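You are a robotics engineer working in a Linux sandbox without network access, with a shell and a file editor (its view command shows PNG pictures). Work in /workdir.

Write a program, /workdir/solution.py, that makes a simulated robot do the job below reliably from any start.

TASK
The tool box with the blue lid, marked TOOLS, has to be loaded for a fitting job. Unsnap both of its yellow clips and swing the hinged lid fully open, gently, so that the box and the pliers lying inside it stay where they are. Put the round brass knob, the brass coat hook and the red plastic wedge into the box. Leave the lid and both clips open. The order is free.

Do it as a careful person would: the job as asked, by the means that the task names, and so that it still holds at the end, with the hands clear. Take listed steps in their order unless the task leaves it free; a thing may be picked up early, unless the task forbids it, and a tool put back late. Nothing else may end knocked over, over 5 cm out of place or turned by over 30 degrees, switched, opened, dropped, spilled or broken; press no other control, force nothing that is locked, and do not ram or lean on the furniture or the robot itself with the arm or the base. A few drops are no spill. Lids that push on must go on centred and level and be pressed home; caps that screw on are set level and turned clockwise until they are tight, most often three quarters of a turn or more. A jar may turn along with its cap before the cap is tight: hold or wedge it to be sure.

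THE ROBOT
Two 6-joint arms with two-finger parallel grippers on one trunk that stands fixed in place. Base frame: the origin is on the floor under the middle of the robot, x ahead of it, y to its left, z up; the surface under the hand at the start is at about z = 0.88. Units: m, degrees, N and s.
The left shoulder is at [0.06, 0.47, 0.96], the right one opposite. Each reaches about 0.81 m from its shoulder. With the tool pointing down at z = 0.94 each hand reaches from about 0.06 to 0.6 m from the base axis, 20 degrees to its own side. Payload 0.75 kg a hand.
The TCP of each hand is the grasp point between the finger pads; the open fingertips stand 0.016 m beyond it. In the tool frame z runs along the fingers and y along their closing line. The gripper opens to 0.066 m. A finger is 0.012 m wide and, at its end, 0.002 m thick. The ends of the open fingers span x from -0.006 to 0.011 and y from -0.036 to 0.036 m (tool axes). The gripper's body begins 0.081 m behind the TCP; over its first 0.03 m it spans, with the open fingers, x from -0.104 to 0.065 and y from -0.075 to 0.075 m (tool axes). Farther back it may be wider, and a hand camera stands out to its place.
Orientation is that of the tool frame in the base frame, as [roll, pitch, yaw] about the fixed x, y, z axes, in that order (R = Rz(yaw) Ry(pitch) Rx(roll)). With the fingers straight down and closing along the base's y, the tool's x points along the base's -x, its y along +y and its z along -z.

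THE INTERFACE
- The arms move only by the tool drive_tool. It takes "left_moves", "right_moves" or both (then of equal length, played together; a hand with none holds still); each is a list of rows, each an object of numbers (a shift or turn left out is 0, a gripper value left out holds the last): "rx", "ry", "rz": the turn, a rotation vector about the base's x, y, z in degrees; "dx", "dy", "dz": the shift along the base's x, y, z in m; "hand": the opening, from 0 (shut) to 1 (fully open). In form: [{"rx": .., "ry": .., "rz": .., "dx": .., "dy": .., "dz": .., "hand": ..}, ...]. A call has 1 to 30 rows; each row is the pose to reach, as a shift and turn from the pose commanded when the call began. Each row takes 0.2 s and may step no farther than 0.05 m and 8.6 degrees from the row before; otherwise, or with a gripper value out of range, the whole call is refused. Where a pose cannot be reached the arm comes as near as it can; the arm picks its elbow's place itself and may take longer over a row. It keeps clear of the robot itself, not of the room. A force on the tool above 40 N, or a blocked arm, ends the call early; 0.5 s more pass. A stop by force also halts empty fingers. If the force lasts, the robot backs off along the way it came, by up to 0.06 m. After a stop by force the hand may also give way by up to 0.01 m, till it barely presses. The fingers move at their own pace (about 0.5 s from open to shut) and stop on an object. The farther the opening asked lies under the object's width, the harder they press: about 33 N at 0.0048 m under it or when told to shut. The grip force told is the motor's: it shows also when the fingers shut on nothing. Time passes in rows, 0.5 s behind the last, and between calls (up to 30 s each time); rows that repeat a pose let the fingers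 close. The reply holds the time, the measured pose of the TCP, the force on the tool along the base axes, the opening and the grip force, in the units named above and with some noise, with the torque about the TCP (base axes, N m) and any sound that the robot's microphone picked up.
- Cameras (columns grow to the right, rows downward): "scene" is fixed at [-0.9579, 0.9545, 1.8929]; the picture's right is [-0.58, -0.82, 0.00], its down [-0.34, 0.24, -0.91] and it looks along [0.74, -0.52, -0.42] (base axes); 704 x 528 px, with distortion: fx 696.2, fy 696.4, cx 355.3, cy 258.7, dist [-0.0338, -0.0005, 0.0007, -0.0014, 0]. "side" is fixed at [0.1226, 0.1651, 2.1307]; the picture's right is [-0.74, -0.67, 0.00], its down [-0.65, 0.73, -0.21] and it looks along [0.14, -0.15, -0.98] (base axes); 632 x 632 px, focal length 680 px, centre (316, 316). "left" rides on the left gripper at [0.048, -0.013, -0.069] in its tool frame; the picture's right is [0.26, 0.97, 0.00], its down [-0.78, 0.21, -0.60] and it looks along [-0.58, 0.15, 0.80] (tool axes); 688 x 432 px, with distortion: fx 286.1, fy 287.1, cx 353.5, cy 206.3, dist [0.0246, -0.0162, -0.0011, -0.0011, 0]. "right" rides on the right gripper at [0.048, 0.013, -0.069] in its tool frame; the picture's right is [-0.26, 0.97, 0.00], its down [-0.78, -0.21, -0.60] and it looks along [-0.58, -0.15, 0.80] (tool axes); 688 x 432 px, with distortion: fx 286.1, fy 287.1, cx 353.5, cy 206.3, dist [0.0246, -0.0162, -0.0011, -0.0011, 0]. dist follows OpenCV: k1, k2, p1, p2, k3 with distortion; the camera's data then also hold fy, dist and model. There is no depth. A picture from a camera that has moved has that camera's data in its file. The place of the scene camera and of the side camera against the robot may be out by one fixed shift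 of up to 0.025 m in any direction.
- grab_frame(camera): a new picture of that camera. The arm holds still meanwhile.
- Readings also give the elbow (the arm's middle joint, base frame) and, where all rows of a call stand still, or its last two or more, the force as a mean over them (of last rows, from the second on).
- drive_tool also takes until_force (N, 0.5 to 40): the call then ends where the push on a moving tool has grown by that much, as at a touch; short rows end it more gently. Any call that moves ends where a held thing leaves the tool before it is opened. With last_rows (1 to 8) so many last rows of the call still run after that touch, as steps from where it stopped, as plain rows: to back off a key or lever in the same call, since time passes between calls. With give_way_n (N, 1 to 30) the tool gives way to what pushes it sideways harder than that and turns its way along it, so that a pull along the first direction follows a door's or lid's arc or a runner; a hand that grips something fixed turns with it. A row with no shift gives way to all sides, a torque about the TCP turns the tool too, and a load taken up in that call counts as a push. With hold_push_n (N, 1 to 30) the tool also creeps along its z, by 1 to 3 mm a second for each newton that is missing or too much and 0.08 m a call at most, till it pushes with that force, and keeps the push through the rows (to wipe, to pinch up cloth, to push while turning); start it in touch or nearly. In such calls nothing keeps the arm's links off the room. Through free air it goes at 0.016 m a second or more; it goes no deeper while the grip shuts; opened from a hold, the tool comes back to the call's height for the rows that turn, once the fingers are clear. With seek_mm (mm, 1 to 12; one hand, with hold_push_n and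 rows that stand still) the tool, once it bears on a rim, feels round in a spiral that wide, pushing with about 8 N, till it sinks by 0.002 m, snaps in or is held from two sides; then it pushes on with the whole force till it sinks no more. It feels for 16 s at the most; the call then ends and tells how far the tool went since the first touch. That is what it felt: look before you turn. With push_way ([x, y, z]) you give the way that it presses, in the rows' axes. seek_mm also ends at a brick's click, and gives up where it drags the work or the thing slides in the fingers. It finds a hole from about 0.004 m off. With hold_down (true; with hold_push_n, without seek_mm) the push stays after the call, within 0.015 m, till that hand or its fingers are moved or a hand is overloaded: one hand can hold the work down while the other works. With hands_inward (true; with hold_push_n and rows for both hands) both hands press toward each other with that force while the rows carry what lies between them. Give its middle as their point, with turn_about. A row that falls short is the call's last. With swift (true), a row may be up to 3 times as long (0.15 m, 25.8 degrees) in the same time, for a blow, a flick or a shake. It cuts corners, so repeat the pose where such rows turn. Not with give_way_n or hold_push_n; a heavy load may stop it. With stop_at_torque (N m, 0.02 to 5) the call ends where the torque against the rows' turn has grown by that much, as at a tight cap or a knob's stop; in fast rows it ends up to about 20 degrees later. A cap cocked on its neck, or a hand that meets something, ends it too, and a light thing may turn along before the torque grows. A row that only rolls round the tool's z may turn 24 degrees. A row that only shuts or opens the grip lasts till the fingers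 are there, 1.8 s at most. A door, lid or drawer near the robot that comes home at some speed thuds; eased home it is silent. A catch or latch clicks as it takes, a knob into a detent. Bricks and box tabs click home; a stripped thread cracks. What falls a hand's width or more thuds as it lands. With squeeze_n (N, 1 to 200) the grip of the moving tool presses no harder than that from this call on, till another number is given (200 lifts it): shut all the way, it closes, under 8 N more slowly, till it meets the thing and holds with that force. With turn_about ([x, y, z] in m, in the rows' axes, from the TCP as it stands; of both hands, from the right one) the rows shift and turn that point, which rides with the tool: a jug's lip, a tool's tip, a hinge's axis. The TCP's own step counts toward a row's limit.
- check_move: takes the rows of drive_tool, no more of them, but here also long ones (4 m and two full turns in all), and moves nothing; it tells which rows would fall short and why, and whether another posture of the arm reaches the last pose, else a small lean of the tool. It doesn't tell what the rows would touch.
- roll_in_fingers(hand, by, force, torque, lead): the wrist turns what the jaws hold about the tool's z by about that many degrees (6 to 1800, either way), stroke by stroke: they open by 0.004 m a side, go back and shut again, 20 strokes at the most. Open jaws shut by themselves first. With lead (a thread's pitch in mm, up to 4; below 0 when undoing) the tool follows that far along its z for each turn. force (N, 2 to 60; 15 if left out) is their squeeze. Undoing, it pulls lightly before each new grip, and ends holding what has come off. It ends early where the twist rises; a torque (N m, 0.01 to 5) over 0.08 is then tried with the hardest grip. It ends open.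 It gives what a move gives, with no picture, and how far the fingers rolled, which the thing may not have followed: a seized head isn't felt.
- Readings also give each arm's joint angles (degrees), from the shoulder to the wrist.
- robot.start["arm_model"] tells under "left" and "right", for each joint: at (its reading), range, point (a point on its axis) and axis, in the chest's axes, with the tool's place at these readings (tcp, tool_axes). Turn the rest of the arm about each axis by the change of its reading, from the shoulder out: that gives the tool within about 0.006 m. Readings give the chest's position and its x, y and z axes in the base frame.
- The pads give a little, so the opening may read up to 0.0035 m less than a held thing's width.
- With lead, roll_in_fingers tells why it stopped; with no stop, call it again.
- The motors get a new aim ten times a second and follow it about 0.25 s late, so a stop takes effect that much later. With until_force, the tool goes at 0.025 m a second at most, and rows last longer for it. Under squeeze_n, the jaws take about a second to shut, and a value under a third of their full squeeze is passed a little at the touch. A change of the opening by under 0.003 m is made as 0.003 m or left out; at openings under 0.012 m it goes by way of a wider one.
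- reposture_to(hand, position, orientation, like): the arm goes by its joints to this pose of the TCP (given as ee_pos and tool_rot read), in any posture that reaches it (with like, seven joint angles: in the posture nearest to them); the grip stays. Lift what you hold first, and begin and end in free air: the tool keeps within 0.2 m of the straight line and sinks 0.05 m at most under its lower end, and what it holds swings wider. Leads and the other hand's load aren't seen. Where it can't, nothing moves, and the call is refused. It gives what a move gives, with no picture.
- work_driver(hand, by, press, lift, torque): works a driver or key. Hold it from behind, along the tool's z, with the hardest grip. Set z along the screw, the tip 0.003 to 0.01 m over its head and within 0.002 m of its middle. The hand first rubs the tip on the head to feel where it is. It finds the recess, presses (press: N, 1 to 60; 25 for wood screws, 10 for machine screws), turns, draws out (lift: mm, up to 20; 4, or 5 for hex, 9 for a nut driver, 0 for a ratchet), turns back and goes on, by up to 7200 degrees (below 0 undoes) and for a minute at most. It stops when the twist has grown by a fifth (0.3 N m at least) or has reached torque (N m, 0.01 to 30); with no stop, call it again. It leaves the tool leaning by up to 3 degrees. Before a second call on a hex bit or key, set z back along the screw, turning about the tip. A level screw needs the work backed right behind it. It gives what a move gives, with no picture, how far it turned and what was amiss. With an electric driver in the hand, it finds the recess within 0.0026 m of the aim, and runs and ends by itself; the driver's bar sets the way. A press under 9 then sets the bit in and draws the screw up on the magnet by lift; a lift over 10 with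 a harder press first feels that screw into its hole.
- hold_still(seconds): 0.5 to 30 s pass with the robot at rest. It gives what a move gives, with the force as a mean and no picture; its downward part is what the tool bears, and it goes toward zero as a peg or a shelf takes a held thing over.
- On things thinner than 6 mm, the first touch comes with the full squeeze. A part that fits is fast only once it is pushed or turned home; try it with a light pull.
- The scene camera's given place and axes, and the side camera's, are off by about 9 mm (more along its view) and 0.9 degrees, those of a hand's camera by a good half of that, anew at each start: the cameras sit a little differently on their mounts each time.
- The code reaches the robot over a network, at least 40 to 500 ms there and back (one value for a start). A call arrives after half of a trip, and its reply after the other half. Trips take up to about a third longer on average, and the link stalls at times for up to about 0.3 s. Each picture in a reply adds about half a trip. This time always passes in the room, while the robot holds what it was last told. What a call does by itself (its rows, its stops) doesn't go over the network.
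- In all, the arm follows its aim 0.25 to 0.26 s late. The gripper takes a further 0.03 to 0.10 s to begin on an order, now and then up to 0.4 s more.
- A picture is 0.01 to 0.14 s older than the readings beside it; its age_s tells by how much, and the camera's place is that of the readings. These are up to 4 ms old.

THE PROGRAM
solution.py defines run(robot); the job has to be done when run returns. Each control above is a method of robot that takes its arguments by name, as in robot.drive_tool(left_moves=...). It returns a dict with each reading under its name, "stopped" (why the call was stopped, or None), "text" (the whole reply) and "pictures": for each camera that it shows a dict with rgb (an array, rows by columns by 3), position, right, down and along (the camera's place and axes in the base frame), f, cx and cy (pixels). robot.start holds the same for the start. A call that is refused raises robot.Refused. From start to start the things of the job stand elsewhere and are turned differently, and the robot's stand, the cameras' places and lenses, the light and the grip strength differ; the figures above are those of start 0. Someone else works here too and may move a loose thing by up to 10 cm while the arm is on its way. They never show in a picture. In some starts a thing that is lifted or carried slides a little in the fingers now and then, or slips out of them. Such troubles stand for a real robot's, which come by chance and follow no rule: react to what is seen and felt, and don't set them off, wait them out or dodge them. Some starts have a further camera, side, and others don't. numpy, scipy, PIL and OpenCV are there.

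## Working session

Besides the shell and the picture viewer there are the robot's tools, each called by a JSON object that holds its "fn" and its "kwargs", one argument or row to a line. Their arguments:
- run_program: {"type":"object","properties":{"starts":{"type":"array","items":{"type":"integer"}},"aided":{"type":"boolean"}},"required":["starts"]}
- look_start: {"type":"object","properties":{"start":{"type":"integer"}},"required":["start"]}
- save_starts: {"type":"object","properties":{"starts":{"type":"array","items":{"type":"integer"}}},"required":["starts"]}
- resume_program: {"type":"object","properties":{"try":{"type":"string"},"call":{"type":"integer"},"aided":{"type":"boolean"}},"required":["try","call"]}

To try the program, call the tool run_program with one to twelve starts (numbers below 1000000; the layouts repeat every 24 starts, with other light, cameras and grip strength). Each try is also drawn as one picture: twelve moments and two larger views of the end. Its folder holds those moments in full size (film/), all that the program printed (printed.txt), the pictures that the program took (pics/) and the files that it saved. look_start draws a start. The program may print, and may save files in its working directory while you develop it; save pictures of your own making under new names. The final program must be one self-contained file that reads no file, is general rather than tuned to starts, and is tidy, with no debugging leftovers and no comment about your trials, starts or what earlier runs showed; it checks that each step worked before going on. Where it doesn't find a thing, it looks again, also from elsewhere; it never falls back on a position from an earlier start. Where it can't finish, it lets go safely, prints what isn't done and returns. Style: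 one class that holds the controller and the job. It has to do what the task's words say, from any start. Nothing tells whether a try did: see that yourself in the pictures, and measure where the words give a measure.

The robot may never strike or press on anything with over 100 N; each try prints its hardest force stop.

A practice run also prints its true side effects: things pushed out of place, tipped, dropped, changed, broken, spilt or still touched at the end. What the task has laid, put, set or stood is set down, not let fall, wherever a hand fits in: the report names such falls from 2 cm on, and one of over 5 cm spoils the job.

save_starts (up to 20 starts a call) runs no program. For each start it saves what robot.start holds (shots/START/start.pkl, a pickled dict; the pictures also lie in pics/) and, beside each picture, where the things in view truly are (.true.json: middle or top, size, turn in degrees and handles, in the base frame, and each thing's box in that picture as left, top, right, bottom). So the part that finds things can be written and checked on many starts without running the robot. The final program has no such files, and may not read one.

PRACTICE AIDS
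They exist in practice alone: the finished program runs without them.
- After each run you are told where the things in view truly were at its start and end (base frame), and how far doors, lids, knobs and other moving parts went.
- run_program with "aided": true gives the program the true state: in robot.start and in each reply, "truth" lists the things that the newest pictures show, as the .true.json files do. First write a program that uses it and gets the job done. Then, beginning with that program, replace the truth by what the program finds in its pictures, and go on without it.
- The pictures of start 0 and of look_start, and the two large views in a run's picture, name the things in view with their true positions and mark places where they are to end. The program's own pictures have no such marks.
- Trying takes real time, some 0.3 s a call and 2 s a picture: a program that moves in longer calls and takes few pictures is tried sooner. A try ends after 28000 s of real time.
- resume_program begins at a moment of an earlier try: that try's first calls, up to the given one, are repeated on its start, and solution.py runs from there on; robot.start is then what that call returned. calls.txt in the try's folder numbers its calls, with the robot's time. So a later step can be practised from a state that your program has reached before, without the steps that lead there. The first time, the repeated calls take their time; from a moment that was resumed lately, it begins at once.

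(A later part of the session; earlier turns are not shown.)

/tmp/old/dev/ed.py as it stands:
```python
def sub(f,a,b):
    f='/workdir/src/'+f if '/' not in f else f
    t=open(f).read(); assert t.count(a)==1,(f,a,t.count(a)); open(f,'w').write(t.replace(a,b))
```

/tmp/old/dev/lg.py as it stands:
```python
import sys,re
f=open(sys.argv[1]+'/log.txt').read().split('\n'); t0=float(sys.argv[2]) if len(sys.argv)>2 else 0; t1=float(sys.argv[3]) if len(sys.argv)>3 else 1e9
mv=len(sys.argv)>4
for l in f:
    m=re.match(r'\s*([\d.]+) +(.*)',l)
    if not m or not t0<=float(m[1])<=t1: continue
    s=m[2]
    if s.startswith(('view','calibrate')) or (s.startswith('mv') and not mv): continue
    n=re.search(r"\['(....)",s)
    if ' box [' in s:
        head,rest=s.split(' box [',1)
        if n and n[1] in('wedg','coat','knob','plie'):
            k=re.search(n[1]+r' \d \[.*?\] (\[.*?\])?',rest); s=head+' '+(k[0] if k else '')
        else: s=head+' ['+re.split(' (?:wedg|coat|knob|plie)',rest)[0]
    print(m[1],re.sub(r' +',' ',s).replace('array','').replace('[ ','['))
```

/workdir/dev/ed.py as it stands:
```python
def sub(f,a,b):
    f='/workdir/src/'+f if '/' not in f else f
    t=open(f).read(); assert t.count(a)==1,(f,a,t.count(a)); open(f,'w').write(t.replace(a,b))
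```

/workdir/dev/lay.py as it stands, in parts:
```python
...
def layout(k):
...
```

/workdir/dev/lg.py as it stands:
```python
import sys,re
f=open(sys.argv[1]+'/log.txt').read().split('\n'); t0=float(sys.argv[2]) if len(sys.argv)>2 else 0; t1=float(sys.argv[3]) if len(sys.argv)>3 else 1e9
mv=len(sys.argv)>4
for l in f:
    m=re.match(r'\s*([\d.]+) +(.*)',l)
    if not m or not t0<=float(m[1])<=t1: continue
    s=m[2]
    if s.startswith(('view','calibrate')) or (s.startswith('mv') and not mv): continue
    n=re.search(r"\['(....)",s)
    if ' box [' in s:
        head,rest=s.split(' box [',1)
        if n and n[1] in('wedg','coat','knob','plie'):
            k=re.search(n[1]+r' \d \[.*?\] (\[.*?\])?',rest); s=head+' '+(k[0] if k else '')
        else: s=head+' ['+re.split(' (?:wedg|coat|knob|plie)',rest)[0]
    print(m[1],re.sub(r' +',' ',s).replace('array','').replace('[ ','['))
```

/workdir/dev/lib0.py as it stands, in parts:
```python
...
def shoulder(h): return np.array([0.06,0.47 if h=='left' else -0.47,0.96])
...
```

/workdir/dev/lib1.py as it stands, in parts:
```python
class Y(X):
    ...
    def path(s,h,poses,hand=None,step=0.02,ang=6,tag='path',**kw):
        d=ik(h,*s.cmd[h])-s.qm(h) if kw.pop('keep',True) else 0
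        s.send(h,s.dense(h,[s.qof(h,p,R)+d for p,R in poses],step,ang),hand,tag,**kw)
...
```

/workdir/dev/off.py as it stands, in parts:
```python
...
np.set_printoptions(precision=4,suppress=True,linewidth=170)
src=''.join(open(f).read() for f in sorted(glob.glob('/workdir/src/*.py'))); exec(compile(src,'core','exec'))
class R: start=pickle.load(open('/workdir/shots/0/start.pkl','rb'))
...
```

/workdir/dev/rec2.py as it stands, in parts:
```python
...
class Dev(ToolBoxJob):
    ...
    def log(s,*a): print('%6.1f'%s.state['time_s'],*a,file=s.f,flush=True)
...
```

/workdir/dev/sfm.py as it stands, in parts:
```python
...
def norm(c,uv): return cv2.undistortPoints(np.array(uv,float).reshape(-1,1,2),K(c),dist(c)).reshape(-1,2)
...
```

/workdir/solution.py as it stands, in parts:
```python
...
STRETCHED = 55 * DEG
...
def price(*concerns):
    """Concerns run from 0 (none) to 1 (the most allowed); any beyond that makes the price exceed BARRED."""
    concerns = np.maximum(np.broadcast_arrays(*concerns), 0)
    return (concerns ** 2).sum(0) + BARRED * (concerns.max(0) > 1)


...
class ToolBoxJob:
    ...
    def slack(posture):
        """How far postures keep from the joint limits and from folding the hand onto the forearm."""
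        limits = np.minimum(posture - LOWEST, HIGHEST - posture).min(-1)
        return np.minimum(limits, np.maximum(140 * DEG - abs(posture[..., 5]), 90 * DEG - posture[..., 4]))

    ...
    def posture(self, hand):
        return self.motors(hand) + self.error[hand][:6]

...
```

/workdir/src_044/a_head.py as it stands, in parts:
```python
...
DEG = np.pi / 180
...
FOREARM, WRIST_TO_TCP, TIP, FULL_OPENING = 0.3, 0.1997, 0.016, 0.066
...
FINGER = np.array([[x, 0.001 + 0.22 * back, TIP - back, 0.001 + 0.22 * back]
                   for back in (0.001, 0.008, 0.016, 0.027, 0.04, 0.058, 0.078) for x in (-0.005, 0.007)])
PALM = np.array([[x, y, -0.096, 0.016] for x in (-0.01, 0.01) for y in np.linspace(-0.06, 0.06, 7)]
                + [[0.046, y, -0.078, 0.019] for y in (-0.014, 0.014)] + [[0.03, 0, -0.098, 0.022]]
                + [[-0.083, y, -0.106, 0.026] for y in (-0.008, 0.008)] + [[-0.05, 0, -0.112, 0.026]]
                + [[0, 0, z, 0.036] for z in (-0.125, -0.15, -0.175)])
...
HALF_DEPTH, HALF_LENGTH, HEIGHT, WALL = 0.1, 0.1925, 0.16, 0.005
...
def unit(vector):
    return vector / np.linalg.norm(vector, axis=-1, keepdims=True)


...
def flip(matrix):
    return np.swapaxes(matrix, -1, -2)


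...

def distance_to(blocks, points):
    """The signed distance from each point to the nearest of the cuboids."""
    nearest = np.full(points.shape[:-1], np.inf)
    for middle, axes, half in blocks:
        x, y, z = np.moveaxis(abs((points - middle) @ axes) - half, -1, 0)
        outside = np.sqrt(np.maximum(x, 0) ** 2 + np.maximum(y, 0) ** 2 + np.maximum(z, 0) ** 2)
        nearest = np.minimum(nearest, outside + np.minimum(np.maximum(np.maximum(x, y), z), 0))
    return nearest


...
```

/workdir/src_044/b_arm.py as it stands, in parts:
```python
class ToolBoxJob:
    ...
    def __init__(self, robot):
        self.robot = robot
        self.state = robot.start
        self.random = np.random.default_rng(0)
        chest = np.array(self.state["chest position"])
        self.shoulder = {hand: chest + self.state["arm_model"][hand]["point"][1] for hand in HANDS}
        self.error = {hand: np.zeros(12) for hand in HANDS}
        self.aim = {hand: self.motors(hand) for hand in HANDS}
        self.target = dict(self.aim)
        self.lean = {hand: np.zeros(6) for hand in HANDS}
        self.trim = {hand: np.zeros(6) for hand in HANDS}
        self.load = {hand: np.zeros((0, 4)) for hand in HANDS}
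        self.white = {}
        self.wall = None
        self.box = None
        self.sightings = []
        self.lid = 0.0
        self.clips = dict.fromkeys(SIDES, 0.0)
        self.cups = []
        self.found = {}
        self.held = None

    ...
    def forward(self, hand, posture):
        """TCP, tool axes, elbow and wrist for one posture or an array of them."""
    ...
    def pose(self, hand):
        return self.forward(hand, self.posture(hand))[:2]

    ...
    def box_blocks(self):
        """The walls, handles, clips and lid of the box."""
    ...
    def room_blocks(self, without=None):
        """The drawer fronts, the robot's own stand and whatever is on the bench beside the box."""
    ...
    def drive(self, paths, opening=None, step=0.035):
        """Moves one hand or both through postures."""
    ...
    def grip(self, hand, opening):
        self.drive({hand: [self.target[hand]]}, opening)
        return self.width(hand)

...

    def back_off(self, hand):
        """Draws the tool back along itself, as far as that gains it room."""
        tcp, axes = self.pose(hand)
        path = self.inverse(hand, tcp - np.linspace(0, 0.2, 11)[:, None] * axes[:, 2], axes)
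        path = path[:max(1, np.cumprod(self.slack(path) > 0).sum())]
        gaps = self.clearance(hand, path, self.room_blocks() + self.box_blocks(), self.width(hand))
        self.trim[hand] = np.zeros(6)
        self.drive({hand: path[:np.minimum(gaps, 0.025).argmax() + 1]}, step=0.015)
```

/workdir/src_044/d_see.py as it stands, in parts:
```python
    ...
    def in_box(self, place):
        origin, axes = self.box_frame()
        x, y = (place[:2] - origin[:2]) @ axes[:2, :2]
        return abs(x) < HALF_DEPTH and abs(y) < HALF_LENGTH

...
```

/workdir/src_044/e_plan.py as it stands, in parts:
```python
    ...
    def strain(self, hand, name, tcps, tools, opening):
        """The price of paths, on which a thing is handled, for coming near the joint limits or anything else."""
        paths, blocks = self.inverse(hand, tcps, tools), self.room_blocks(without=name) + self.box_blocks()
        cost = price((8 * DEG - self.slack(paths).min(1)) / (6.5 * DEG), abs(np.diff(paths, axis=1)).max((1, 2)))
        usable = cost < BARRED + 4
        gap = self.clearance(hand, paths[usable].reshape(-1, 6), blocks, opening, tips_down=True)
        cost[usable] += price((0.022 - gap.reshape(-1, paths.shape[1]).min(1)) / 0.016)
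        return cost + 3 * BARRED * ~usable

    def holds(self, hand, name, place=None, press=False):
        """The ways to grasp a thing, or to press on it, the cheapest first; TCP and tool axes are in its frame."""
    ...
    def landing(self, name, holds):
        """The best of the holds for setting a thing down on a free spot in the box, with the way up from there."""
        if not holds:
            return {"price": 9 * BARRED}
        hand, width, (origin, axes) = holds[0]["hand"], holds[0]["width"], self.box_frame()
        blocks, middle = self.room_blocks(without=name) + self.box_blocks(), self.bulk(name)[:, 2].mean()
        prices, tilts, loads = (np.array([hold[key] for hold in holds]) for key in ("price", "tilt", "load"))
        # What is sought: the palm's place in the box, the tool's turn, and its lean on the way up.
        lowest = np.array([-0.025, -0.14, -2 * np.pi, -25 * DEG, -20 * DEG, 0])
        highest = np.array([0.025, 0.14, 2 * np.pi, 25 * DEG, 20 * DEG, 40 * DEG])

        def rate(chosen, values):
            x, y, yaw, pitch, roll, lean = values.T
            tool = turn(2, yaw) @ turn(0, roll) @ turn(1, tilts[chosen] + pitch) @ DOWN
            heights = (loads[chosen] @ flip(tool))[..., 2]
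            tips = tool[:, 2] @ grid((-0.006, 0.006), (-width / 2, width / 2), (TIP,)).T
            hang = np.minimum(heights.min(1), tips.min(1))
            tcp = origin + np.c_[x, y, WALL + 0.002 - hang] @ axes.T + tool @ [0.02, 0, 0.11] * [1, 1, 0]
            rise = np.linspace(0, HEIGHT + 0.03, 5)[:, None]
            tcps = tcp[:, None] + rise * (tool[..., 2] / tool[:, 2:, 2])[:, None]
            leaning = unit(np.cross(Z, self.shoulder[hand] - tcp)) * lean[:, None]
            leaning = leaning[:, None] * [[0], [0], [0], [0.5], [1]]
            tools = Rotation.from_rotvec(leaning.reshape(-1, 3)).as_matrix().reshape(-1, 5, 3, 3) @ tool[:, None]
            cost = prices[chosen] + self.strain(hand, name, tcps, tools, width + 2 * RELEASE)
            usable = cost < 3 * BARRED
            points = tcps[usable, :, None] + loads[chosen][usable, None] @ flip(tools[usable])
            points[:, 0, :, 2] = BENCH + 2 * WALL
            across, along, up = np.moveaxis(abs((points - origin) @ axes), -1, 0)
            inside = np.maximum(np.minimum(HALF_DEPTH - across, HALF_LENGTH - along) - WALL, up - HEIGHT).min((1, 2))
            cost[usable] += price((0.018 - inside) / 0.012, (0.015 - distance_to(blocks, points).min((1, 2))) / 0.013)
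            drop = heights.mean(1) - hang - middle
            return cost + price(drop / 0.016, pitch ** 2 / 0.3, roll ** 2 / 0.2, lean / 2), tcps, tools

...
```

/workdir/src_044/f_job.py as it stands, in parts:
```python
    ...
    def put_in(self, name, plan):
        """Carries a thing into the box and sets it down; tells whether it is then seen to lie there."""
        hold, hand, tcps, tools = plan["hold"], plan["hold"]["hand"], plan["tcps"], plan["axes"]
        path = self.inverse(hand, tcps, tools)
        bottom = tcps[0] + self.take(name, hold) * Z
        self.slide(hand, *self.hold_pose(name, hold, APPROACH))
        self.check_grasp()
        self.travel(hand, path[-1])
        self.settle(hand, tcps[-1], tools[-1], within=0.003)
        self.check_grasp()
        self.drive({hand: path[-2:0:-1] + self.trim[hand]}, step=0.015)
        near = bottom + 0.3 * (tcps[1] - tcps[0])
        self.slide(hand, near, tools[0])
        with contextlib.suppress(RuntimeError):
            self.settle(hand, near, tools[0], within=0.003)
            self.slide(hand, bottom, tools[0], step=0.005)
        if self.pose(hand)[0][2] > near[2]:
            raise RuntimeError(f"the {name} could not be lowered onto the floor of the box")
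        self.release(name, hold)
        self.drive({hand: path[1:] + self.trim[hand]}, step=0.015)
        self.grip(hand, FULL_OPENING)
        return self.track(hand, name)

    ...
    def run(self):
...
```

{"fn": "run_program", "kwargs": {
  "starts": [1236],
  "aided": true
}}

```text
start 1236: the program ran to its end; ended at 110 s after 25 calls; force stops 0; side effects: none; picture: runs/047_start1236/film.png
truly, at the start (base frame, m): tool box left latch middle [0.291, -0.004, 1.006], turned to 0.0 degrees (shut 0.0, open 90.0); tool box right latch middle [0.291, -0.244, 1.006], turned to 0.0 degrees (shut 0.0, open 90.0); tool box lid middle [0.408, -0.124, 1.048], turned to -0.0 degrees (shut 0.0, open 100.0); cabinet knob middle [0.31, -0.404, 0.892], turned -6.0 degrees; tool box middle [0.41, -0.124, 0.96], turned -90.0 degrees; coat hook middle [0.422, 0.301, 0.887], turned 81.0 degrees; levelling wedge middle [0.396, -0.486, 0.887], turned 26.0 degrees; screw cup middle [0.37, 0.436, 0.92], turned -90.0 degrees; parts cup middle [0.37, -0.61, 0.92], turned -90.0 degrees; small wire connector drawer middle [0.667, 0.428, 1.202], slid to 0.0 (shut 0.0, open 0.111); large angle bracket drawer middle [0.667, -0.432, 1.1], slid to 0.0 (shut 0.0, open 0.111); tiny wire connector drawer middle [0.667, 0.524, 1.202], slid to 0.0 (shut 0.0, open 0.111); small metric fluted dowel drawer middle [0.667, 0.428, 1.1], slid to 0.0 (shut 0.0, open 0.111); small metric wire connector drawer middle [0.667, -0.528, 1.1], slid to 0.0 (shut 0.0, open 0.111); tiny metric fluted dowel drawer middle [0.667, 0.524, 1.1], slid to 0.0 (shut 0.0, open 0.111); small door bumper drawer middle [0.667, 0.428, 1.268], slid to -0.0 (shut 0.0, open 0.111)
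truly, at the end (base frame, m): tool box left latch middle [0.291, -0.004, 1.006], turned to 0.0 degrees (shut 0.0, open 90.0); tool box right latch middle [0.291, -0.244, 1.006], turned to 0.0 degrees (shut 0.0, open 90.0); tool box lid middle [0.408, -0.124, 1.048], turned to -0.0 degrees (shut 0.0, open 100.0); cabinet knob middle [0.31, -0.404, 0.892], turned -6.0 degrees; tool box middle [0.41, -0.124, 0.96], turned -90.0 degrees; coat hook middle [0.422, 0.301, 0.887], turned 81.0 degrees; levelling wedge middle [0.396, -0.486, 0.887], turned 26.0 degrees; parts cup middle [0.37, -0.61, 0.92], turned -90.0 degrees; large angle bracket drawer middle [0.667, -0.432, 1.1], slid to 0.0 (shut 0.0, open 0.111); small metric wire connector drawer middle [0.667, -0.528, 1.1], slid to 0.0 (shut 0.0, open 0.111); large metric wall anchor drawer middle [0.667, -0.432, 1.034], slid to -0.0 (shut 0.0, open 0.111); small metric door bumper drawer middle [0.667, -0.528, 1.034], slid to 0.0 (shut 0.0, open 0.111); small angle bracket drawer middle [0.667, -0.336, 1.1], slid to 0.0 (shut 0.0, open 0.111); large metric wire connector drawer middle [0.667, -0.624, 1.1], slid to 0.0 (shut 0.0, open 0.111); small metric wall anchor drawer middle [0.667, -0.336, 1.034], slid to -0.0 (shut 0.0, open 0.111); large metric shelf pin drawer middle [0.667, -0.432, 0.968], slid to 0.0 (shut 0.0, open 0.111)
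truly, parts that move: tool box left latch turns from 0 (shut) to 90 (open) degrees: 0 at the start, 0 to 0 on the way, 0 at the end; tool box right latch turns from 0 (shut) to 90 (open) degrees: 0 at the start, 0 to 0 on the way, 0 at the end; tool box lid turns from 0 (shut) to 100 (open) degrees: -0 at the start, -0 to -0 on the way, -0 at the end; small wire connector drawer slides from 0 (shut) to 111 (open) mm: 0 at the start, 0 to 0 on the way, 0 at the end; large angle bracket drawer slides from 0 (shut) to 111 (open) mm: 0 at the start, 0 to 0 on the way, 0 at the end; tiny wire connector drawer slides from 0 (shut) to 111 (open) mm: 0 at the start, 0 to 0 on the way, 0 at the end; small metric fluted dowel drawer slides from 0 (shut) to 111 (open) mm: 0 at the start, 0 to 0 on the way, 0 at the end; small metric wire connector drawer slides from 0 (shut) to 111 (open) mm: 0 at the start, 0 to 0 on the way, 0 at the end
[20. 66.] -> [50. 24.] rate 4 at [48.6 26.5] F 32 
[50. 24.] -> [20. 66.] rate 4 at [20.9 65.9] F 26 
[20. 66.] -> [50. 24.] rate 2 at [49.3 25.2] F 29 
[50. 24.] -> [20. 66.] rate 2 at [21.  65.9] F 26 
[20. 66.] -> [50. 24.] rate 1 at [48.9 25.9] F 33 
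[50. 24.] -> [20. 66.] rate 1 at [20.9 66.1] F 26 
[20. 66.] -> [50. 24.] rate 0.5 at [48.9 25.9] F 32 
[50. 24.] -> [20. 66.] rate 0.5 at [20.7 66.3] F 25 
cancelling
[20. 66.] -> [43. 50.] rate 2 at [42.6 50.4] F 30 
[43. 50.] -> [41. 24.] rate 4 at [42.3 21. ] F 16 
[41. 24.] -> [50. 27.] rate 2 at [48.9 28.4] F 8 
[50. 27.] -> [41. 25.] rate 2 at [42.7 23.9] F 9 
[41. 25.] -> [43. 50.] rate 4 at [42.5 50.4] F 8 
[43. 50.] -> [20. 66.] rate 2 at [20.6 66.2] F 25 
elbow alone
[20. 66.] -> [46. 50.] rate 2 at [45.4 50.5] F 30 
[46. 50.] -> [46. 24.] rate 2 at [45.3 27.1] F 19 
[46. 24.] -> [46. 50.] rate 2 at [46.1 50.5] F 11 
[46. 50.] -> [20. 66.] rate 2 at [21.2 65.6] F 26
```

```bash
cd /workdir && cp final_044.py solution.py
```

```text
(no output)
```

```bash
cd /workdir/dev && cat lay.py; cat > c1236.py <<'E'
from lay import *
s,T=layout(12); s.lid=100*DEG
def rep(q,tcp,box):
    s.box=np.array(box); q=np.array(q)*DEG; t,a,e,w=s.forward('left',q); d=np.array(tcp)-t
    fin=FINGER+[0,0.023,0,0]; sp=np.vstack([PALM,fin,fin*[1,-1,1,1]]); c=t+d+sp[:,:3]@a.T
    names=['back','left','lh','lclip','front','right','rh','rclip','lid','tab']; out=[]
    for n,b in zip(names,s.box_blocks()):
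        g=distance_to([b],c)-sp[:,3]; i=g.argmin()
        if g[i]<0.03: out.append('%s %.1f %s'%(n,g[i]*1000,sp[i,:3].round(3).tolist()))
    print(tcp,'z',a[:,2].round(2),'x',a[:,0].round(2),out)
rep([-61,53,16,16,100,60],[0.398,-0.0188,1.008],[0.401,-0.129,0.012])
rep([-60,47,31,15,89,58],[0.401,-0.0231,0.9921],[0.401,-0.129,0.012])
rep([-60,45,34,15,87,56],[0.4023,-0.0207,0.9965],[0.401,-0.129,0.012])
rep([-61,48,29,16,88,56],[0.4023,-0.0301,0.9982],[0.3994,-0.1336,0.0013])
rep([-60,47,31,15,87,54],[0.406,-0.0288,0.9979],[0.4009,-0.1336,0.0013])
rep([-59,50,33,16,86,32],[0.4176,-0.0201,0.9561],[0.4019,-0.1341,0.0035])
rep([-58,53,37,16,79,31],[0.435,-0.0208,0.9059],[0.4019,-0.1341,0.0035])
E
python3 c1236.py; cd ..; python3 dev/lg.py runs/046_start1236 0 160 | cut -c1-150 | head -40
```

```text
from p1 import *
import json
def layout(k):
    T={}
    for f in glob.glob(f'/workdir/shots/{k}/pics/*.true.json')+glob.glob(f'/workdir/shots/{k}/*.true.json'):
        j=json.load(open(f)); j=j if isinstance(j,list) else j.get('things',j)
        for t in j: T[t['name']]=t
    s=ToolBoxJob(R); s.box=tp(T,'tool box'); s.wall=0.625 if k%24 in(10,19) else 0.575; s.clips={1:CLIP_OPEN,-1:CLIP_OPEN}
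    s.lid=min(100*DEG,90*DEG+np.arcsin(np.clip((s.wall-s.lid_frame(0)[0][0]-0.016)/0.229,-1,1)))
    s.cups=[np.array(T[n]['centre'][:2]) for n in('parts cup','screw cup') if n in T]
    s.found={n:(0,tp(T,tn)) for n,tn in NM.items() if tn in T}; s.found['pliers']=(0,s.box+[0.003,0,-90*DEG])
    return s,T
if __name__=='__main__':
  for k in map(int,sys.argv[1:]):
    s,T=layout(k); print(k,'box',s.box[:2])
    for n in('wedge','coat hook','knob'):
      for it in range(5):
        t=time.time(); P=[(s.landing(n,s.holds(h,n)),getattr(s,'report',0)) for h in HANDS]; p,r=min(P,key=lambda p:p[0]['price'])
        if p['price']>2.5:
            q=s.shifting(n)
            print('   SHIFT',n,s.found[n][1],round(float(p['price']),2),'->',round(float(q['price']),2),*((q['hold']['hand'],q['hold']['width'],round(q['hold']['tilt']/DEG),round(q['hold']['price'],2),q['end']-s.found[n][1]) if 'end' in q else ()),round(time.time()-t,1))
            if q['price']<min(p['price']-0.5,100): s.found[n]=(0,q['end']); continue
        if 'hold' not in p: break
        hd=p['hold']
        print('  ',n[:4],hd['hand'][0],'%.2f hold %.2f tilt %d'%(p['price'],hd['price'],round(hd['tilt']/DEG)),(r[:2]*1000).round(),(r[2:]/DEG).round(),round(time.time()-t,1))
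        Rr=p['axes'][0]@hd['axes'].T; c=p['tcps'][0]-Rr@hd['tcp']; s.found[n]=(0,np.r_[c[:2],np.arctan2(Rr[1,0],Rr[0,0])]); break
[0.398, -0.0188, 1.008] z [ 0.32 -0.02 -0.95] x [0.43 0.9  0.12] ['front 20.9 [-0.005, -0.041, -0.062]']
[0.401, -0.0231, 0.9921] z [ 0.33 -0.06 -0.94] x [0.43 0.9  0.1 ] ['left 19.8 [0.046, -0.014, -0.078]', 'front 8.2 [-0.01, -0.06, -0.096]']
[0.4023, -0.0207, 0.9965] z [ 0.34 -0.07 -0.94] x [0.41 0.91 0.08] ['left 19.2 [0.046, -0.014, -0.078]', 'front 11.2 [-0.01, -0.06, -0.096]']
[0.4023, -0.0301, 0.9982] z [ 0.36 -0.09 -0.93] x [0.41 0.91 0.08] ['left 22.7 [0.046, -0.014, -0.078]', 'front 10.3 [-0.01, -0.06, -0.096]']
[0.406, -0.0288, 0.9979] z [ 0.35 -0.09 -0.93] x [0.38 0.92 0.05] ['left 20.7 [0.046, -0.014, -0.078]', 'front 12.0 [-0.01, -0.06, -0.096]']
[0.4176, -0.0201, 0.9561] z [ 0.33 -0.02 -0.94] x [ 0.01  1.   -0.01] ['left 6.9 [0.046, -0.014, -0.078]', 'lh 21.0 [0.046, -0.014, -0.078]', 'lclip 16.3 [-0.01, -0.06, -0.096]', 'front 6.5 [-0.01, -0.06, -0.096]']
[0.435, -0.0208, 0.9059] z [ 0.33 -0.02 -0.94] x [ 0.01  1.   -0.02] ['back 20.5 [0.01, 0.06, -0.096]', 'left 7.7 [0.046, -0.014, -0.078]', 'lh 13.0 [0.046, 0.014, -0.078]', 'lclip 29.0 [-0.01, -0.06, -0.096]', 'front 24.0 [-0.01, -0.06, -0.096]']
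47.2 find_box [] True [0.4047 -0.127 0. ]
55.8 recognise ['wedge'] 0 ('wedge', 0, 0.83, 11622) 
55.8 locate ['wedge'] wedg 0 [0.386 -0.491] [-10, -5, -179]
63.0 recognise ['coat hook'] 0 ('coat hook', 0, 0.85, 2766) 
63.0 locate ['coat hook'] coat 0 [0.417 0.297] [-5, -4, 0]
68.9 recognise ['knob'] 1 ('knob', 0, 0.81, 1682) 
68.9 locate ['knob'] knob 0 [0.301 -0.408] [-9, -4, 6]
68.9 get_bearings [] [0.405 -0.127 0. ] [-5, -3, 0] ang [0, 0, 0] [0.0, 0.0, -0.0]
76.2 find_box [1] True [0.4012 -0.126 -0.0022]
76.2 inspect_clip [1] [0.401 -0.126 -0.002] [-9, -2, 0] ang [0, 0, 0] [0.0, 0.0, -0.0]
102.1 find_box [1] True [0.4022 -0.128 0.0284]
102.1 inspect_clip [1] [0.402 -0.128 0.028] [-8, -1, 1] ang [89, 0, 0] [90.0, 0.0, -0.0]
102.1 open_clip [1] [0.402 -0.128 0.028] [-8, -1, 1] ang [89, 0, 0] [90.0, 0.0, -0.0]
110.0 find_box [-1] True [0.3987 -0.13 0.0196]
110.0 inspect_clip [-1] [0.399 -0.13 0.02 ] [-11, -3, 0] ang [89, 1, 0] [90.0, 0.0, -0.0]
134.1 find_box [-1] True [0.3977 -0.132 0.0153]
134.1 inspect_clip [-1] [0.398 -0.132 0.015] [-9, -4, 0] ang [89, 92, 0] [90.0, 90.0, -0.0]
134.1 open_clip [-1] [0.398 -0.132 0.015] [-9, -4, 0] ang [89, 92, 0] [90.0, 90.0, -0.0]
```

```bash
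cd /workdir/dev && cat > hist.py <<'E'
from lay import *
import re
s,T=layout(12); s.lid=100*DEG
CORN=np.array([[x,y,-0.086,0.005] for x in(-0.02,0.02) for y in(-0.07,0.07)])
out=[]
for f in sorted(glob.glob('/workdir/runs/*/log.txt')):
    if f.split('/')[3]<'017': continue
    box=None; seq=[]
    for l in open(f):
        m=re.match(r'\s*([\d.]+) +mv (\w) (\w+) \[(.*?)\] err \[(.*?)\] F \[(.*?)\] w ([\d.]+) q \[(.*?)\]',l)
        if m:
            if m[3]=='put_in': seq.append((m[2],np.array(m[4].split(),float),np.array(m[8].split(','),float),'force on' in l,np.linalg.norm(np.array(m[5].split(),float))))
            continue
        b=re.search(r' box \[(.*?)\]',l)
        if b and 'MOVED' not in l: box=np.array(b[1].split(),float)
        if re.match(r'\s*[\d.]+ put_in',l):
            s.box=box; ins=[x for x in seq if s.in_box(x[1]) and x[1][2]<1.02]; stop=any(x[3] for x in seq); seq=[]
            if not ins: continue
            h,tcp,q,_,_=min(ins,key=lambda x:x[1][2]); a=s.forward('left',q*DEG)[1]
            lo=min(0,0.91-tcp[2]); line=tcp+np.arange(lo,lo+0.1,0.002)[:,None]*a[:,2]/a[2,2]
            g=[(distance_to(s.box_blocks()[:8],line[:,None]+sp[:,:3]@a.T)-sp[:,3]).min()*1000 for sp in(PALM,CORN)]
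            out.append((min(g),g,f.split('/')[3],l.split()[0],l.split()[2][2:6],stop,round(max(x[4] for x in ins))))
out.sort(key=lambda x:x[0]); print(len(out))
for o in out[:32]: print('%.1f %.1f'%tuple(o[1]),*o[2:])
print([('%.1f'%o[0],o[2]) for o in out if o[5]]); print(np.percentile([o[0] for o in out],[10,25,50,75]).round(1))
E
python3 hist.py
```

```text
214
-3.5 0.5 021_start213 231.8 wedg False 17
-2.4 2.8 022_start332 195.7 coat False 11
0.8 -1.7 034_start972 196.7 coat False 12
0.7 -1.6 046_start1236 213.5 coat True 78
1.1 -1.1 022_start309 218.9 wedg False 5
-1.0 0.8 037_start971 243.9 wedg False 3
-0.4 -0.3 021_start99 229.3 wedg False 4
1.8 -0.4 046_start1236 284.0 coat True 0
2.4 0.2 033_start972 189.2 coat False 5
3.0 0.7 020_start123456 229.6 knob False 3
2.7 0.7 037_start972 203.7 coat False 3
0.8 2.9 035_start971 417.6 wedg False 3
1.0 12.0 018_start30 197.0 coat False 16
2.8 1.1 022_start324 218.2 coat False 8
4.6 1.5 021_start73 264.6 wedg False 5
3.6 1.6 046_start1236 354.1 coat True 0
1.8 2.0 022_start324 270.0 wedg False 6
1.9 2.8 046_start1236 436.0 coat False 3
5.5 1.9 018_start35 183.7 coat False 7
5.1 2.0 021_start268 314.4 coat False 3
3.8 2.0 035_start972 193.2 coat False 8
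5.2 2.1 017_start12 213.4 coat False 4
4.8 2.2 020_start1000 200.2 coat False 3
6.1 2.3 020_start2003 206.9 coat False 11
3.5 2.7 017_start7 270.8 knob False 3
5.5 2.9 018_start40 190.8 coat False 4
8.6 2.9 017_start9 282.1 knob False 3
5.0 3.0 018_start39 193.8 wedg False 4
6.8 3.0 018_start24 239.9 knob False 8
7.7 3.5 019_start45 357.7 knob False 3
7.6 3.5 037_start979 444.9 wedg False 4
6.6 3.5 022_start351 266.3 knob False 4
[('-1.6', '046_start1236'), ('-0.4', '046_start1236'), ('1.6', '046_start1236'), ('7.5', '021_start213'), ('7.5', '021_start213'), ('8.3', '017_start12'), ('10.5', '021_start213'), ('11.7', '021_start213')]
[ 2.1  5.5  8.8 14.1]
```

```bash
cd /workdir && python3 - <<'E'
import sys; sys.path.insert(0,'/workdir/dev')
from ed import sub
sub('a_head.py',"""                + [[0.046, y, -0.078, 0.019]""","""                + [[x, y, -0.086, 0.005] for x in (-0.02, 0.02) for y in (-0.07, 0.07)]
                + [[0.046, y, -0.078, 0.019]""")
sub('e_plan.py',"""            rise = np.linspace(0, HEIGHT + 0.03, 5)[:, None]
            tcps = tcp[:, None] + rise * (tool[..., 2] / tool[:, 2:, 2])[:, None]
            leaning = unit(np.cross(Z, self.shoulder[hand] - tcp)) * lean[:, None]
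            leaning = leaning[:, None] * [[0], [0], [0], [0.5], [1]]
            tools = Rotation.from_rotvec(leaning.reshape(-1, 3)).as_matrix().reshape(-1, 5, 3, 3) @ tool[:, None]
""","""            tcps = tcp[:, None] + (HEIGHT + 0.03) * shares * (tool[..., 2] / tool[:, 2:, 2])[:, None]
            leaning = unit(np.cross(Z, self.shoulder[hand] - tcp)) * lean[:, None]
            leaning = leaning[:, None] * np.maximum(2 * shares - 1, 0)
            tools = Rotation.from_rotvec(leaning.reshape(-1, 3)).as_matrix().reshape(*tcps.shape, 3) @ tool[:, None]
""")
sub('e_plan.py',"""40 * DEG])

        def rate""","""40 * DEG])
        # The way up is checked in short steps, or a corner of the hand could clip the rim between two of them.
        shares = np.linspace(0, 1, 21)[:, None]

        def rate""")
E
cat dev/p1.py; nproc; cd dev; time (for i in 0 1 2 3; do OMP_NUM_THREADS=1 python3 lay3.py 1 0 $(seq $i 4 23) > o_l$i.txt 2>&1 & done; wait); cat o_l?.txt | sort -n
```

```text
from off import *
import time
DS=['runs/009_start4','runs/010_start8','runs/010_start10','runs/011_start20','runs/011_start34','runs/011_start37']
NM={'wedge':'levelling wedge','coat hook':'coat hook','knob':'cabinet knob'}
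def tp(T,n): return np.r_[T[n]['centre'][:2],(T[n]['yaw']+90*(n=='tool box'))*DEG]
def df(a,b): d=np.array(a)-b; return np.r_[d[:2]*1000,(d[2]/DEG+180)%360-180].round(1)
if __name__=='__main__':
  for d in DS:
    s,V=load(d); S=V[:20]; T=V[19]['truth']; t=time.time(); s.balance(S); ok=s.find_box(S); print(d,s.white,ok,np.round(s.report,2),df(s.box,tp(T,'tool box')),round(time.time()-t,1))
    t=time.time(); s.find_cups(S); print(' cups',[(c-T[n]['centre'][:2]).round(3) for c,n in zip(s.cups,('parts cup','screw cup'))],round(time.time()-t,1))
    for col in('red','brass'):
        t=time.time(); M=s.evidence(S,col,s.screens())
        for spot in s.peaks(M,BENCH+0.008,0.04,5):
            m=[x for x in M if s.tally([x],[KNOB[1]+[*spot,BENCH]])[1]>10]
            print('  ',col,spot,len(m),end=' ')
            for n in THINGS:
                if THINGS[n][0]==col:
                    F=s.fit_thing(m,n,spot); v,r,p=max(F,key=lambda f:f[0]); print(n,[int(f[0]) for f in F],round(s.agreement(m,s.thing_parts(n,r,p)),2),df(p,tp(T,NM[n])),end=' ')
            print(round(time.time()-t,1))
2
Still running in the background as job /tmp/bash_jobs.1000/36696b309586 (pid 11917).
```

```bash
cd /workdir/dev; cat o_l?.txt | sort -n; kill -- -$(cat /tmp/bash_jobs.1000/36696b309586/pid); cat > prof.py <<'E'
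from lay import *
import cProfile,pstats
s,T=layout(12); H=s.holds('left','coat hook')
t=time.time(); cProfile.run("p=s.landing('coat hook',H)",'/tmp/prof'); print(time.time()-t,p['price'])
pstats.Stats('/tmp/prof').sort_stats('tottime').print_stats(5)
print(len(s.room_blocks('coat hook')+s.box_blocks()))
E
OMP_NUM_THREADS=1 python3 prof.py | grep -v '^$' | cut -c1-150
```

```text
 0 by 0.11 | wedg -0.44 r 1.5 e123/38/25 t0 | knob -0.28 r 1.4 e108/48/48 t-35 | coat 0.31 l 0.2 e136/88/48 t20
 1 by -0.06 | coat 0.3 l 1.0 e135/52/27 t20 | wedg -0.45 r 1.0 e121/80/50 t0 | knob -0.28 r 0.5 e135/42/37 t-30
 2 by -0.12 | coat 0.44 l 2.3 e103/36/23 t5 | wedg -0.43 r 2.2 e109/96/74 t-20 | knob -0.28 r 0.2 e99/67/67 t35
 3 by 0.05 | wedg -0.41 103.9>rc2.6 r 1.1 e98/61/40 t5 | knob -0.31 r 0.6 e127/66/66 t-15 | coat 0.33 l 0.1 e106/86/47 t10
 4 by 0.08 | wedg -0.41 r 1.8 e99/54/42 t0 | knob -0.33 r 0.6 e113/47/25 t-20 | coat 0.29 l 0.4 e147/80/37 t30
 6 by -0.05 | coat 0.34 l 0.9 e125/54/24 t10 | wedg -0.38 r 1.0 e105/79/37 t0 | knob -0.31 r 0.4 e118/77/58 t-20
33.15238928794861 2.176491190129468
Wed Dec 30 03:01:53 2026    /tmp/prof
         26551 function calls in 33.151 seconds
   Ordered by: internal time
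   List reduced from 148 to 5 due to restriction <5>
   ncalls  tottime  percall  cumtime  percall filename:lineno(function)
       22   31.110    1.414   32.016    1.455 core:104(distance_to)
     1303    0.877    0.001    0.877    0.001 {built-in method builtins.abs}
       11    0.420    0.038   33.135    3.012 core:834(rate)
       11    0.301    0.027   17.482    1.589 core:274(clearance)
      481    0.115    0.000    0.115    0.000 {method 'reduce' of 'numpy.ufunc' objects}
30
```

```bash
cd /workdir && grep -n "def distance_to" src/*.py && python3 - <<'E'
import sys; sys.path.insert(0,'/workdir/dev')
from ed import sub
import glob
f=[g.split('/')[-1] for g in glob.glob('/workdir/src/*.py') if 'def distance_to' in open(g).read()][0]
sub(f,"""    nearest = np.full(points.shape[:-1], np.inf)
    for middle, axes, half in blocks:
        x, y, z = np.moveaxis(abs((points - middle) @ axes) - half, -1, 0)
        outside = np.sqrt(np.maximum(x, 0) ** 2 + np.maximum(y, 0) ** 2 + np.maximum(z, 0) ** 2)
        nearest = np.minimum(nearest, outside + np.minimum(np.maximum(np.maximum(x, y), z), 0))
    return nearest
""","""    middles, axes, halves = (np.array(values, np.float32) for values in zip(*blocks))
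    offsets, distances = flip(axes) @ middles[..., None], []
    # Small batches are several times faster than all points at once.
    for batch in np.array_split(points.reshape(-1, 3).astype(np.float32), points.size // 3000 + 1):
        beyond = abs(flip(axes) @ batch.T - offsets) - halves[..., None]
        distances.append((np.sqrt((np.maximum(beyond, 0) ** 2).sum(1)) + np.minimum(beyond.max(1), 0)).min(0))
    return np.concatenate(distances).reshape(points.shape[:-1])
""")
E
cd dev; OMP_NUM_THREADS=1 python3 prof.py | grep -v '^$' | cut -c1-150; python3 - <<'E'
from lay import *
sys.path.insert(0,'/workdir'); import final_044 as old
s,T=layout(12); B=s.room_blocks()+s.box_blocks(); P=np.random.default_rng(0).uniform([0,-.7,.8],[.7,.7,1.3],(300,40,3))
print(abs(distance_to(B,P)-old.distance_to(B,P)).max(), distance_to(B,P[:0]).shape, distance_to(B,P[0]).shape, distance_to(B,P).dtype)
E
```

```text
src/a_head.py:104:def distance_to(blocks, points):
7.194551944732666 2.176491578755933
Wed Dec 30 03:02:14 2026    /tmp/prof
         596244 function calls in 7.193 seconds
   Ordered by: internal time
   List reduced from 153 to 5 due to restriction <5>
   ncalls  tottime  percall  cumtime  percall filename:lineno(function)
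       22    4.656    0.212    5.886    0.268 core:104(distance_to)
    76786    0.918    0.000    0.918    0.000 {method 'reduce' of 'numpy.ufunc' objects}
       11    0.457    0.042    7.184    0.653 core:835(rate)
       11    0.422    0.038    3.723    0.338 core:275(clearance)
    26078    0.234    0.000    0.234    0.000 {built-in method builtins.abs}
30
1.175715237389241e-07 (0, 40) (40,) float32
```

```bash
cd /workdir && python3 - <<'E'
import sys; sys.path.insert(0,'/workdir/dev')
from ed import sub
sub('b_arm.py',"""        self.white = {}
""","""        self.ways_out = {}
        self.white = {}
""")
sub('b_arm.py',"""    def back_off(self, hand):
        \"\"\"Draws the tool back along itself, as far as that gains it room.\"\"\"
        tcp, axes = self.pose(hand)
""","""    def leave_box(self, hand):
        \"\"\"Takes a hand that is in the box back up the way it came, from wherever it has got to.\"\"\"
        path = self.ways_out[hand]
        passed = np.count_nonzero(self.forward(hand, path[:-1])[0][:, 2] < self.pose(hand)[0][2] + 0.01)
        self.drive({hand: path[passed:] + self.trim[hand]}, step=0.015)
        del self.ways_out[hand]

    def back_off(self, hand):
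        \"\"\"Takes the tool out of the box, or draws it back along itself as far as that gains it room.\"\"\"
        if hand in self.ways_out:
            self.leave_box(hand)
            return
        tcp, axes = self.pose(hand)
""")
sub('f_job.py',"""        self.drive({hand: path[-2:0:-1] + self.trim[hand]}, step=0.015)
        near = bottom + 0.3 * (tcps[1] - tcps[0])
""","""        self.ways_out[hand] = path
        self.drive({hand: path[-2:3:-1] + self.trim[hand]}, step=0.015)
        near = bottom + 1.5 * (tcps[1] - tcps[0])
""")
sub('f_job.py',"""        self.drive({hand: path[1:] + self.trim[hand]}, step=0.015)
        self.grip(hand, FULL_OPENING)
        return self.track""","""        self.leave_box(hand)
        self.grip(hand, FULL_OPENING)
        return self.track""")
E
cd dev; rm o_l?.txt; time (for i in 0 1; do OMP_NUM_THREADS=1 timeout 560 python3 lay3.py 1 0 $(seq $i 2 23) > o_l$i.txt 2>&1 & done; wait); cat o_l?.txt | sort -n
```

```text
 0 by 0.11 | wedg -0.44 r 1.5 e123/38/25 t0 | knob -0.28 r 1.4 e108/48/48 t-35 | coat 0.31 l 0.2 e136/88/48 t20
 1 by -0.06 | coat 0.3 l 1.0 e135/52/27 t20 | wedg -0.45 r 1.0 e121/80/50 t0 | knob -0.28 r 0.5 e135/42/37 t-30
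 2 by -0.12 | coat 0.44 l 1.6 e104/38/23 t5 | wedg -0.43 r 2.8 e110/98/71 t-20 | knob -0.29 r 0.3 e100/70/70 t35
 3 by 0.06 | wedg -0.42 104.2>rc3.5 r 1.1 e93/64/35 t0 | knob -0.31 r 0.2 e126/59/27 t5 | coat 0.32 l 0.1 e107/86/47 t15
 4 by 0.08 | wedg -0.41 r 1.3 e99/48/28 t0 | knob -0.33 r 0.6 e113/53/53 t-20 | coat 0.29 l 0.4 e147/78/37 t30
 5 by -0.13 | coat 0.34 r 1.6 e32/77/77 t-35 | wedg -0.36 900.0>rD4.3 r 1.2 e109/90/57 t5 | knob -0.29 r 0.3 e139/90/58 t-15
 6 by -0.06 | coat 0.34 l 1.2 e126/53/24 t-15 | wedg -0.37 r 1.1 e105/86/62 t0 | knob -0.31 r 0.5 e117/82/58 t-25
 7 by 0.09 | wedg -0.4 r 1.4 e118/47/28 t0 | knob -0.31 r 0.7 e98/50/50 t-25 | coat 0.31 l 0.3 e134/86/70 t0
 8 by -0.04 | coat 0.37 l 0.2 e125/67/26 t0 | wedg -0.35 r 1.3 e102/88/53 t0 | knob -0.31 r 0.3 e130/85/48 t20
 9 by 0.04 | wedg -0.32 r 1.6 e91/63/39 t10 | knob -0.34 r 0.4 e119/63/34 t0 | coat 0.36 l 0.1 e120/83/44 t10
10 by -0.20 | coat 0.31 r 0.2 e55/63/63 t35 | wedg -0.41 900.0>rD3.7 r 1.2 e82/82/72 t5 | knob -0.33 r 0.4 e104/73/34 t0
11 by -0.10 | coat 0.35 l 1.2 e116/45/23 t0 | wedg -0.41 r 2.4 e147/92/54 t-20 | knob -0.28 r 0.4 e138/44/36 t20
12 by -0.12 | coat 0.42 l 1.7 e104/39/24 t-5 | wedg -0.37 r 1.4 e114/95/73 t10 | knob -0.28 r 0.3 e146/58/48 t20
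13 by 0.09 | wedg -0.3 900.0>rD4.2 r 1.8 e83/52/45 t-5 | knob -0.3 r 0.8 e116/53/53 t-25 | coat 0.31 l 0.2 e133/86/66 t5
14 by -0.06 | coat 0.42 l 0.5 e111/51/25 t5 | wedg -0.33 r 1.5 e107/82/58 t0 | knob -0.29 r 0.8 e123/90/90 t-35
15 by 0.09 | wedg -0.41 r 1.8 e102/47/24 t-10 | knob -0.28 r 0.7 e112/37/37 t-35 | coat 0.33 l 0.2 e126/85/68 t10
16 by -0.14 | coat 0.37 102.7>lc1.5 r 0.6 e50/84/84 t-45 | wedg -0.44 900.0>rD6.6 r 1.4 e140/92/56 t10 | knob -0.26 r 0.4 e141/96/85 t5
17 by -0.04 | coat 0.41 l 0.3 e129/53/24 t10 | wedg -0.43 r 1.8 e99/80/58 t10 | knob -0.23 r 0.3 e138/69/27 t20
18 by -0.09 | coat 0.4 l 0.8 e125/46/23 t15 | wedg -0.4 r 1.4 e134/89/71 t-5 | knob -0.28 r 0.3 e139/51/48 t25
19 by -0.12 | coat 0.28 104.5>lD5.2 r 2.4 e35/61/61 t-50 | wedg -0.35 r 1.4 e94/76/37 t0 | knob -0.28 r 0.5 e125/82/70 t20
20 by -0.08 | coat 0.29 102.2>lc1.7 l 0.9 e121/48/24 t-5 | wedg -0.31 r 2.0 e100/90/75 t-20 | knob -0.39 r 0.4 e122/45/30 t-25
21 by 0.09 | wedg -0.39 103.4>rc2.1 r 1.5 e86/50/42 t0 | knob -0.32 r 0.6 e93/35/35 t-15 | coat 0.29 l 0.7 e145/83/52 t30
22 by 0.08 | wedg -0.46 102.6>rc52.7 r 1.8 e119/50/24 t0 | knob -0.36 r 0.6 e112/56/56 t-25 | coat 0.33 l 0.2 e123/81/47 t15
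23 by 0.08 | wedg -0.45 r 1.5 e102/49/30 t0 | knob -0.31 r 0.8 e117/44/23 t-20 | coat 0.33 l 0.3 e134/79/47 t20
real	5m36.961s
user	10m30.027s
sys	0m18.323s
```

```bash
cd /workdir && python3 - <<'E'
import sys; sys.path.insert(0,'/workdir/dev')
from ed import sub
sub('e_plan.py',"""        cost = price((8 * DEG - self.slack(paths).min(1)) / (6.5 * DEG), abs(np.diff(paths, axis=1)).max((1, 2)))
""","""        cost = price((8 * DEG - self.slack(paths).min(1)) / (6.5 * DEG), abs(np.diff(paths, axis=1)).max((1, 2)),
                     1 - paths[..., 2].min(1) / STRETCHED)
""")
E
cat > dev/inj3.py <<'E'


_drive=Dev.drive
def drive3(s,paths,opening=None,**o):
    _drive(s,paths,opening,**o)
    h=next(iter(paths)); s.done=getattr(s,'done',set())
    if s.tags[-1]=='put_in' and h in s.ways_out and s.pose(h)[0][2]<0.97:
        key='held' if s.held else 'free'
        if key not in s.done:
            s.done.add(key); s.log('INJECT',key)
            s.target[h], s.trim[h] = s.posture(h), np.zeros(6); s.lean[h]=np.zeros(6)
            raise RuntimeError('injected stop, '+key)
Dev.drive=drive3
E
cd dev; (for i in 0 1; do OMP_NUM_THREADS=1 timeout 560 python3 lay3.py 1 0 $( [ $i = 0 ] && echo 0 2 12 14 18 22 || echo 1 11 15 17 19 23) > o_l$i.txt 2>&1 & done; wait); cat o_l?.txt | sort -n; cd ..; cat src/*.py dev/rec2.py dev/inj3.py > solution.py
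```

```text
 0 by 0.11 | wedg -0.44 r 1.7 e123/39/30 t0 | knob -0.28 r 1.6 e108/39/39 t-35 | coat 0.31 l 0.2 e133/89/64 t15
 1 by -0.06 | coat 0.3 l 1.0 e139/54/34 t25 | wedg -0.45 r 1.0 e123/77/52 t5 | knob -0.28 r 0.4 e116/76/53 t-35
 2 by -0.12 | coat 0.44 l 2.2 e100/40/26 t10 | wedg -0.43 r 2.7 e110/99/66 t-20 | knob -0.29 r 0.3 e100/69/69 t35
11 by -0.09 | coat 0.35 l 1.3 e124/50/31 t-10 | wedg -0.41 r 2.5 e146/94/80 t-20 | knob -0.28 r 0.6 e138/86/64 t5
12 by -0.12 | coat 0.43 l 2.1 e101/36/23 t5 | wedg -0.36 r 1.2 e114/94/66 t10 | knob -0.28 r 0.2 e135/61/56 t20
14 by -0.07 | coat 0.42 l 0.7 e111/52/31 t5 | wedg -0.33 r 1.1 e106/81/58 t5 | knob -0.29 r 0.3 e141/81/61 t25
15 by 0.10 | wedg -0.41 r 1.6 e108/46/38 t0 | knob -0.28 r 1.0 e112/45/45 t-35 | coat 0.33 l 0.2 e130/87/64 t5
17 by -0.04 | coat 0.41 l 0.4 e131/58/38 t5 | wedg -0.43 r 1.8 e99/77/50 t10 | knob -0.23 r 0.7 e146/73/53 t-35
18 by -0.08 | coat 0.39 l 1.0 e123/47/28 t5 | wedg -0.4 r 1.6 e134/88/71 t-10 | knob -0.29 r 0.3 e137/49/49 t25
19 by -0.12 | coat 0.29 105.1>lc3.4 r 1.7 e45/61/61 t-50 | wedg -0.34 r 0.9 e98/79/47 t5 | knob -0.27 r 0.4 e139/81/68 t-20
22 by 0.07 | wedg -0.46 102.8>rc1.9 r 1.5 e89/56/50 t0 | knob -0.36 r 0.6 e112/53/53 t-20 | coat 0.33 l 0.1 e123/81/56 t10
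23 by 0.08 | wedg -0.45 r 1.9 e103/50/27 t0 | knob -0.31 r 0.6 e116/49/49 t-15 | coat 0.33 l 0.3 e135/81/52 t25
```

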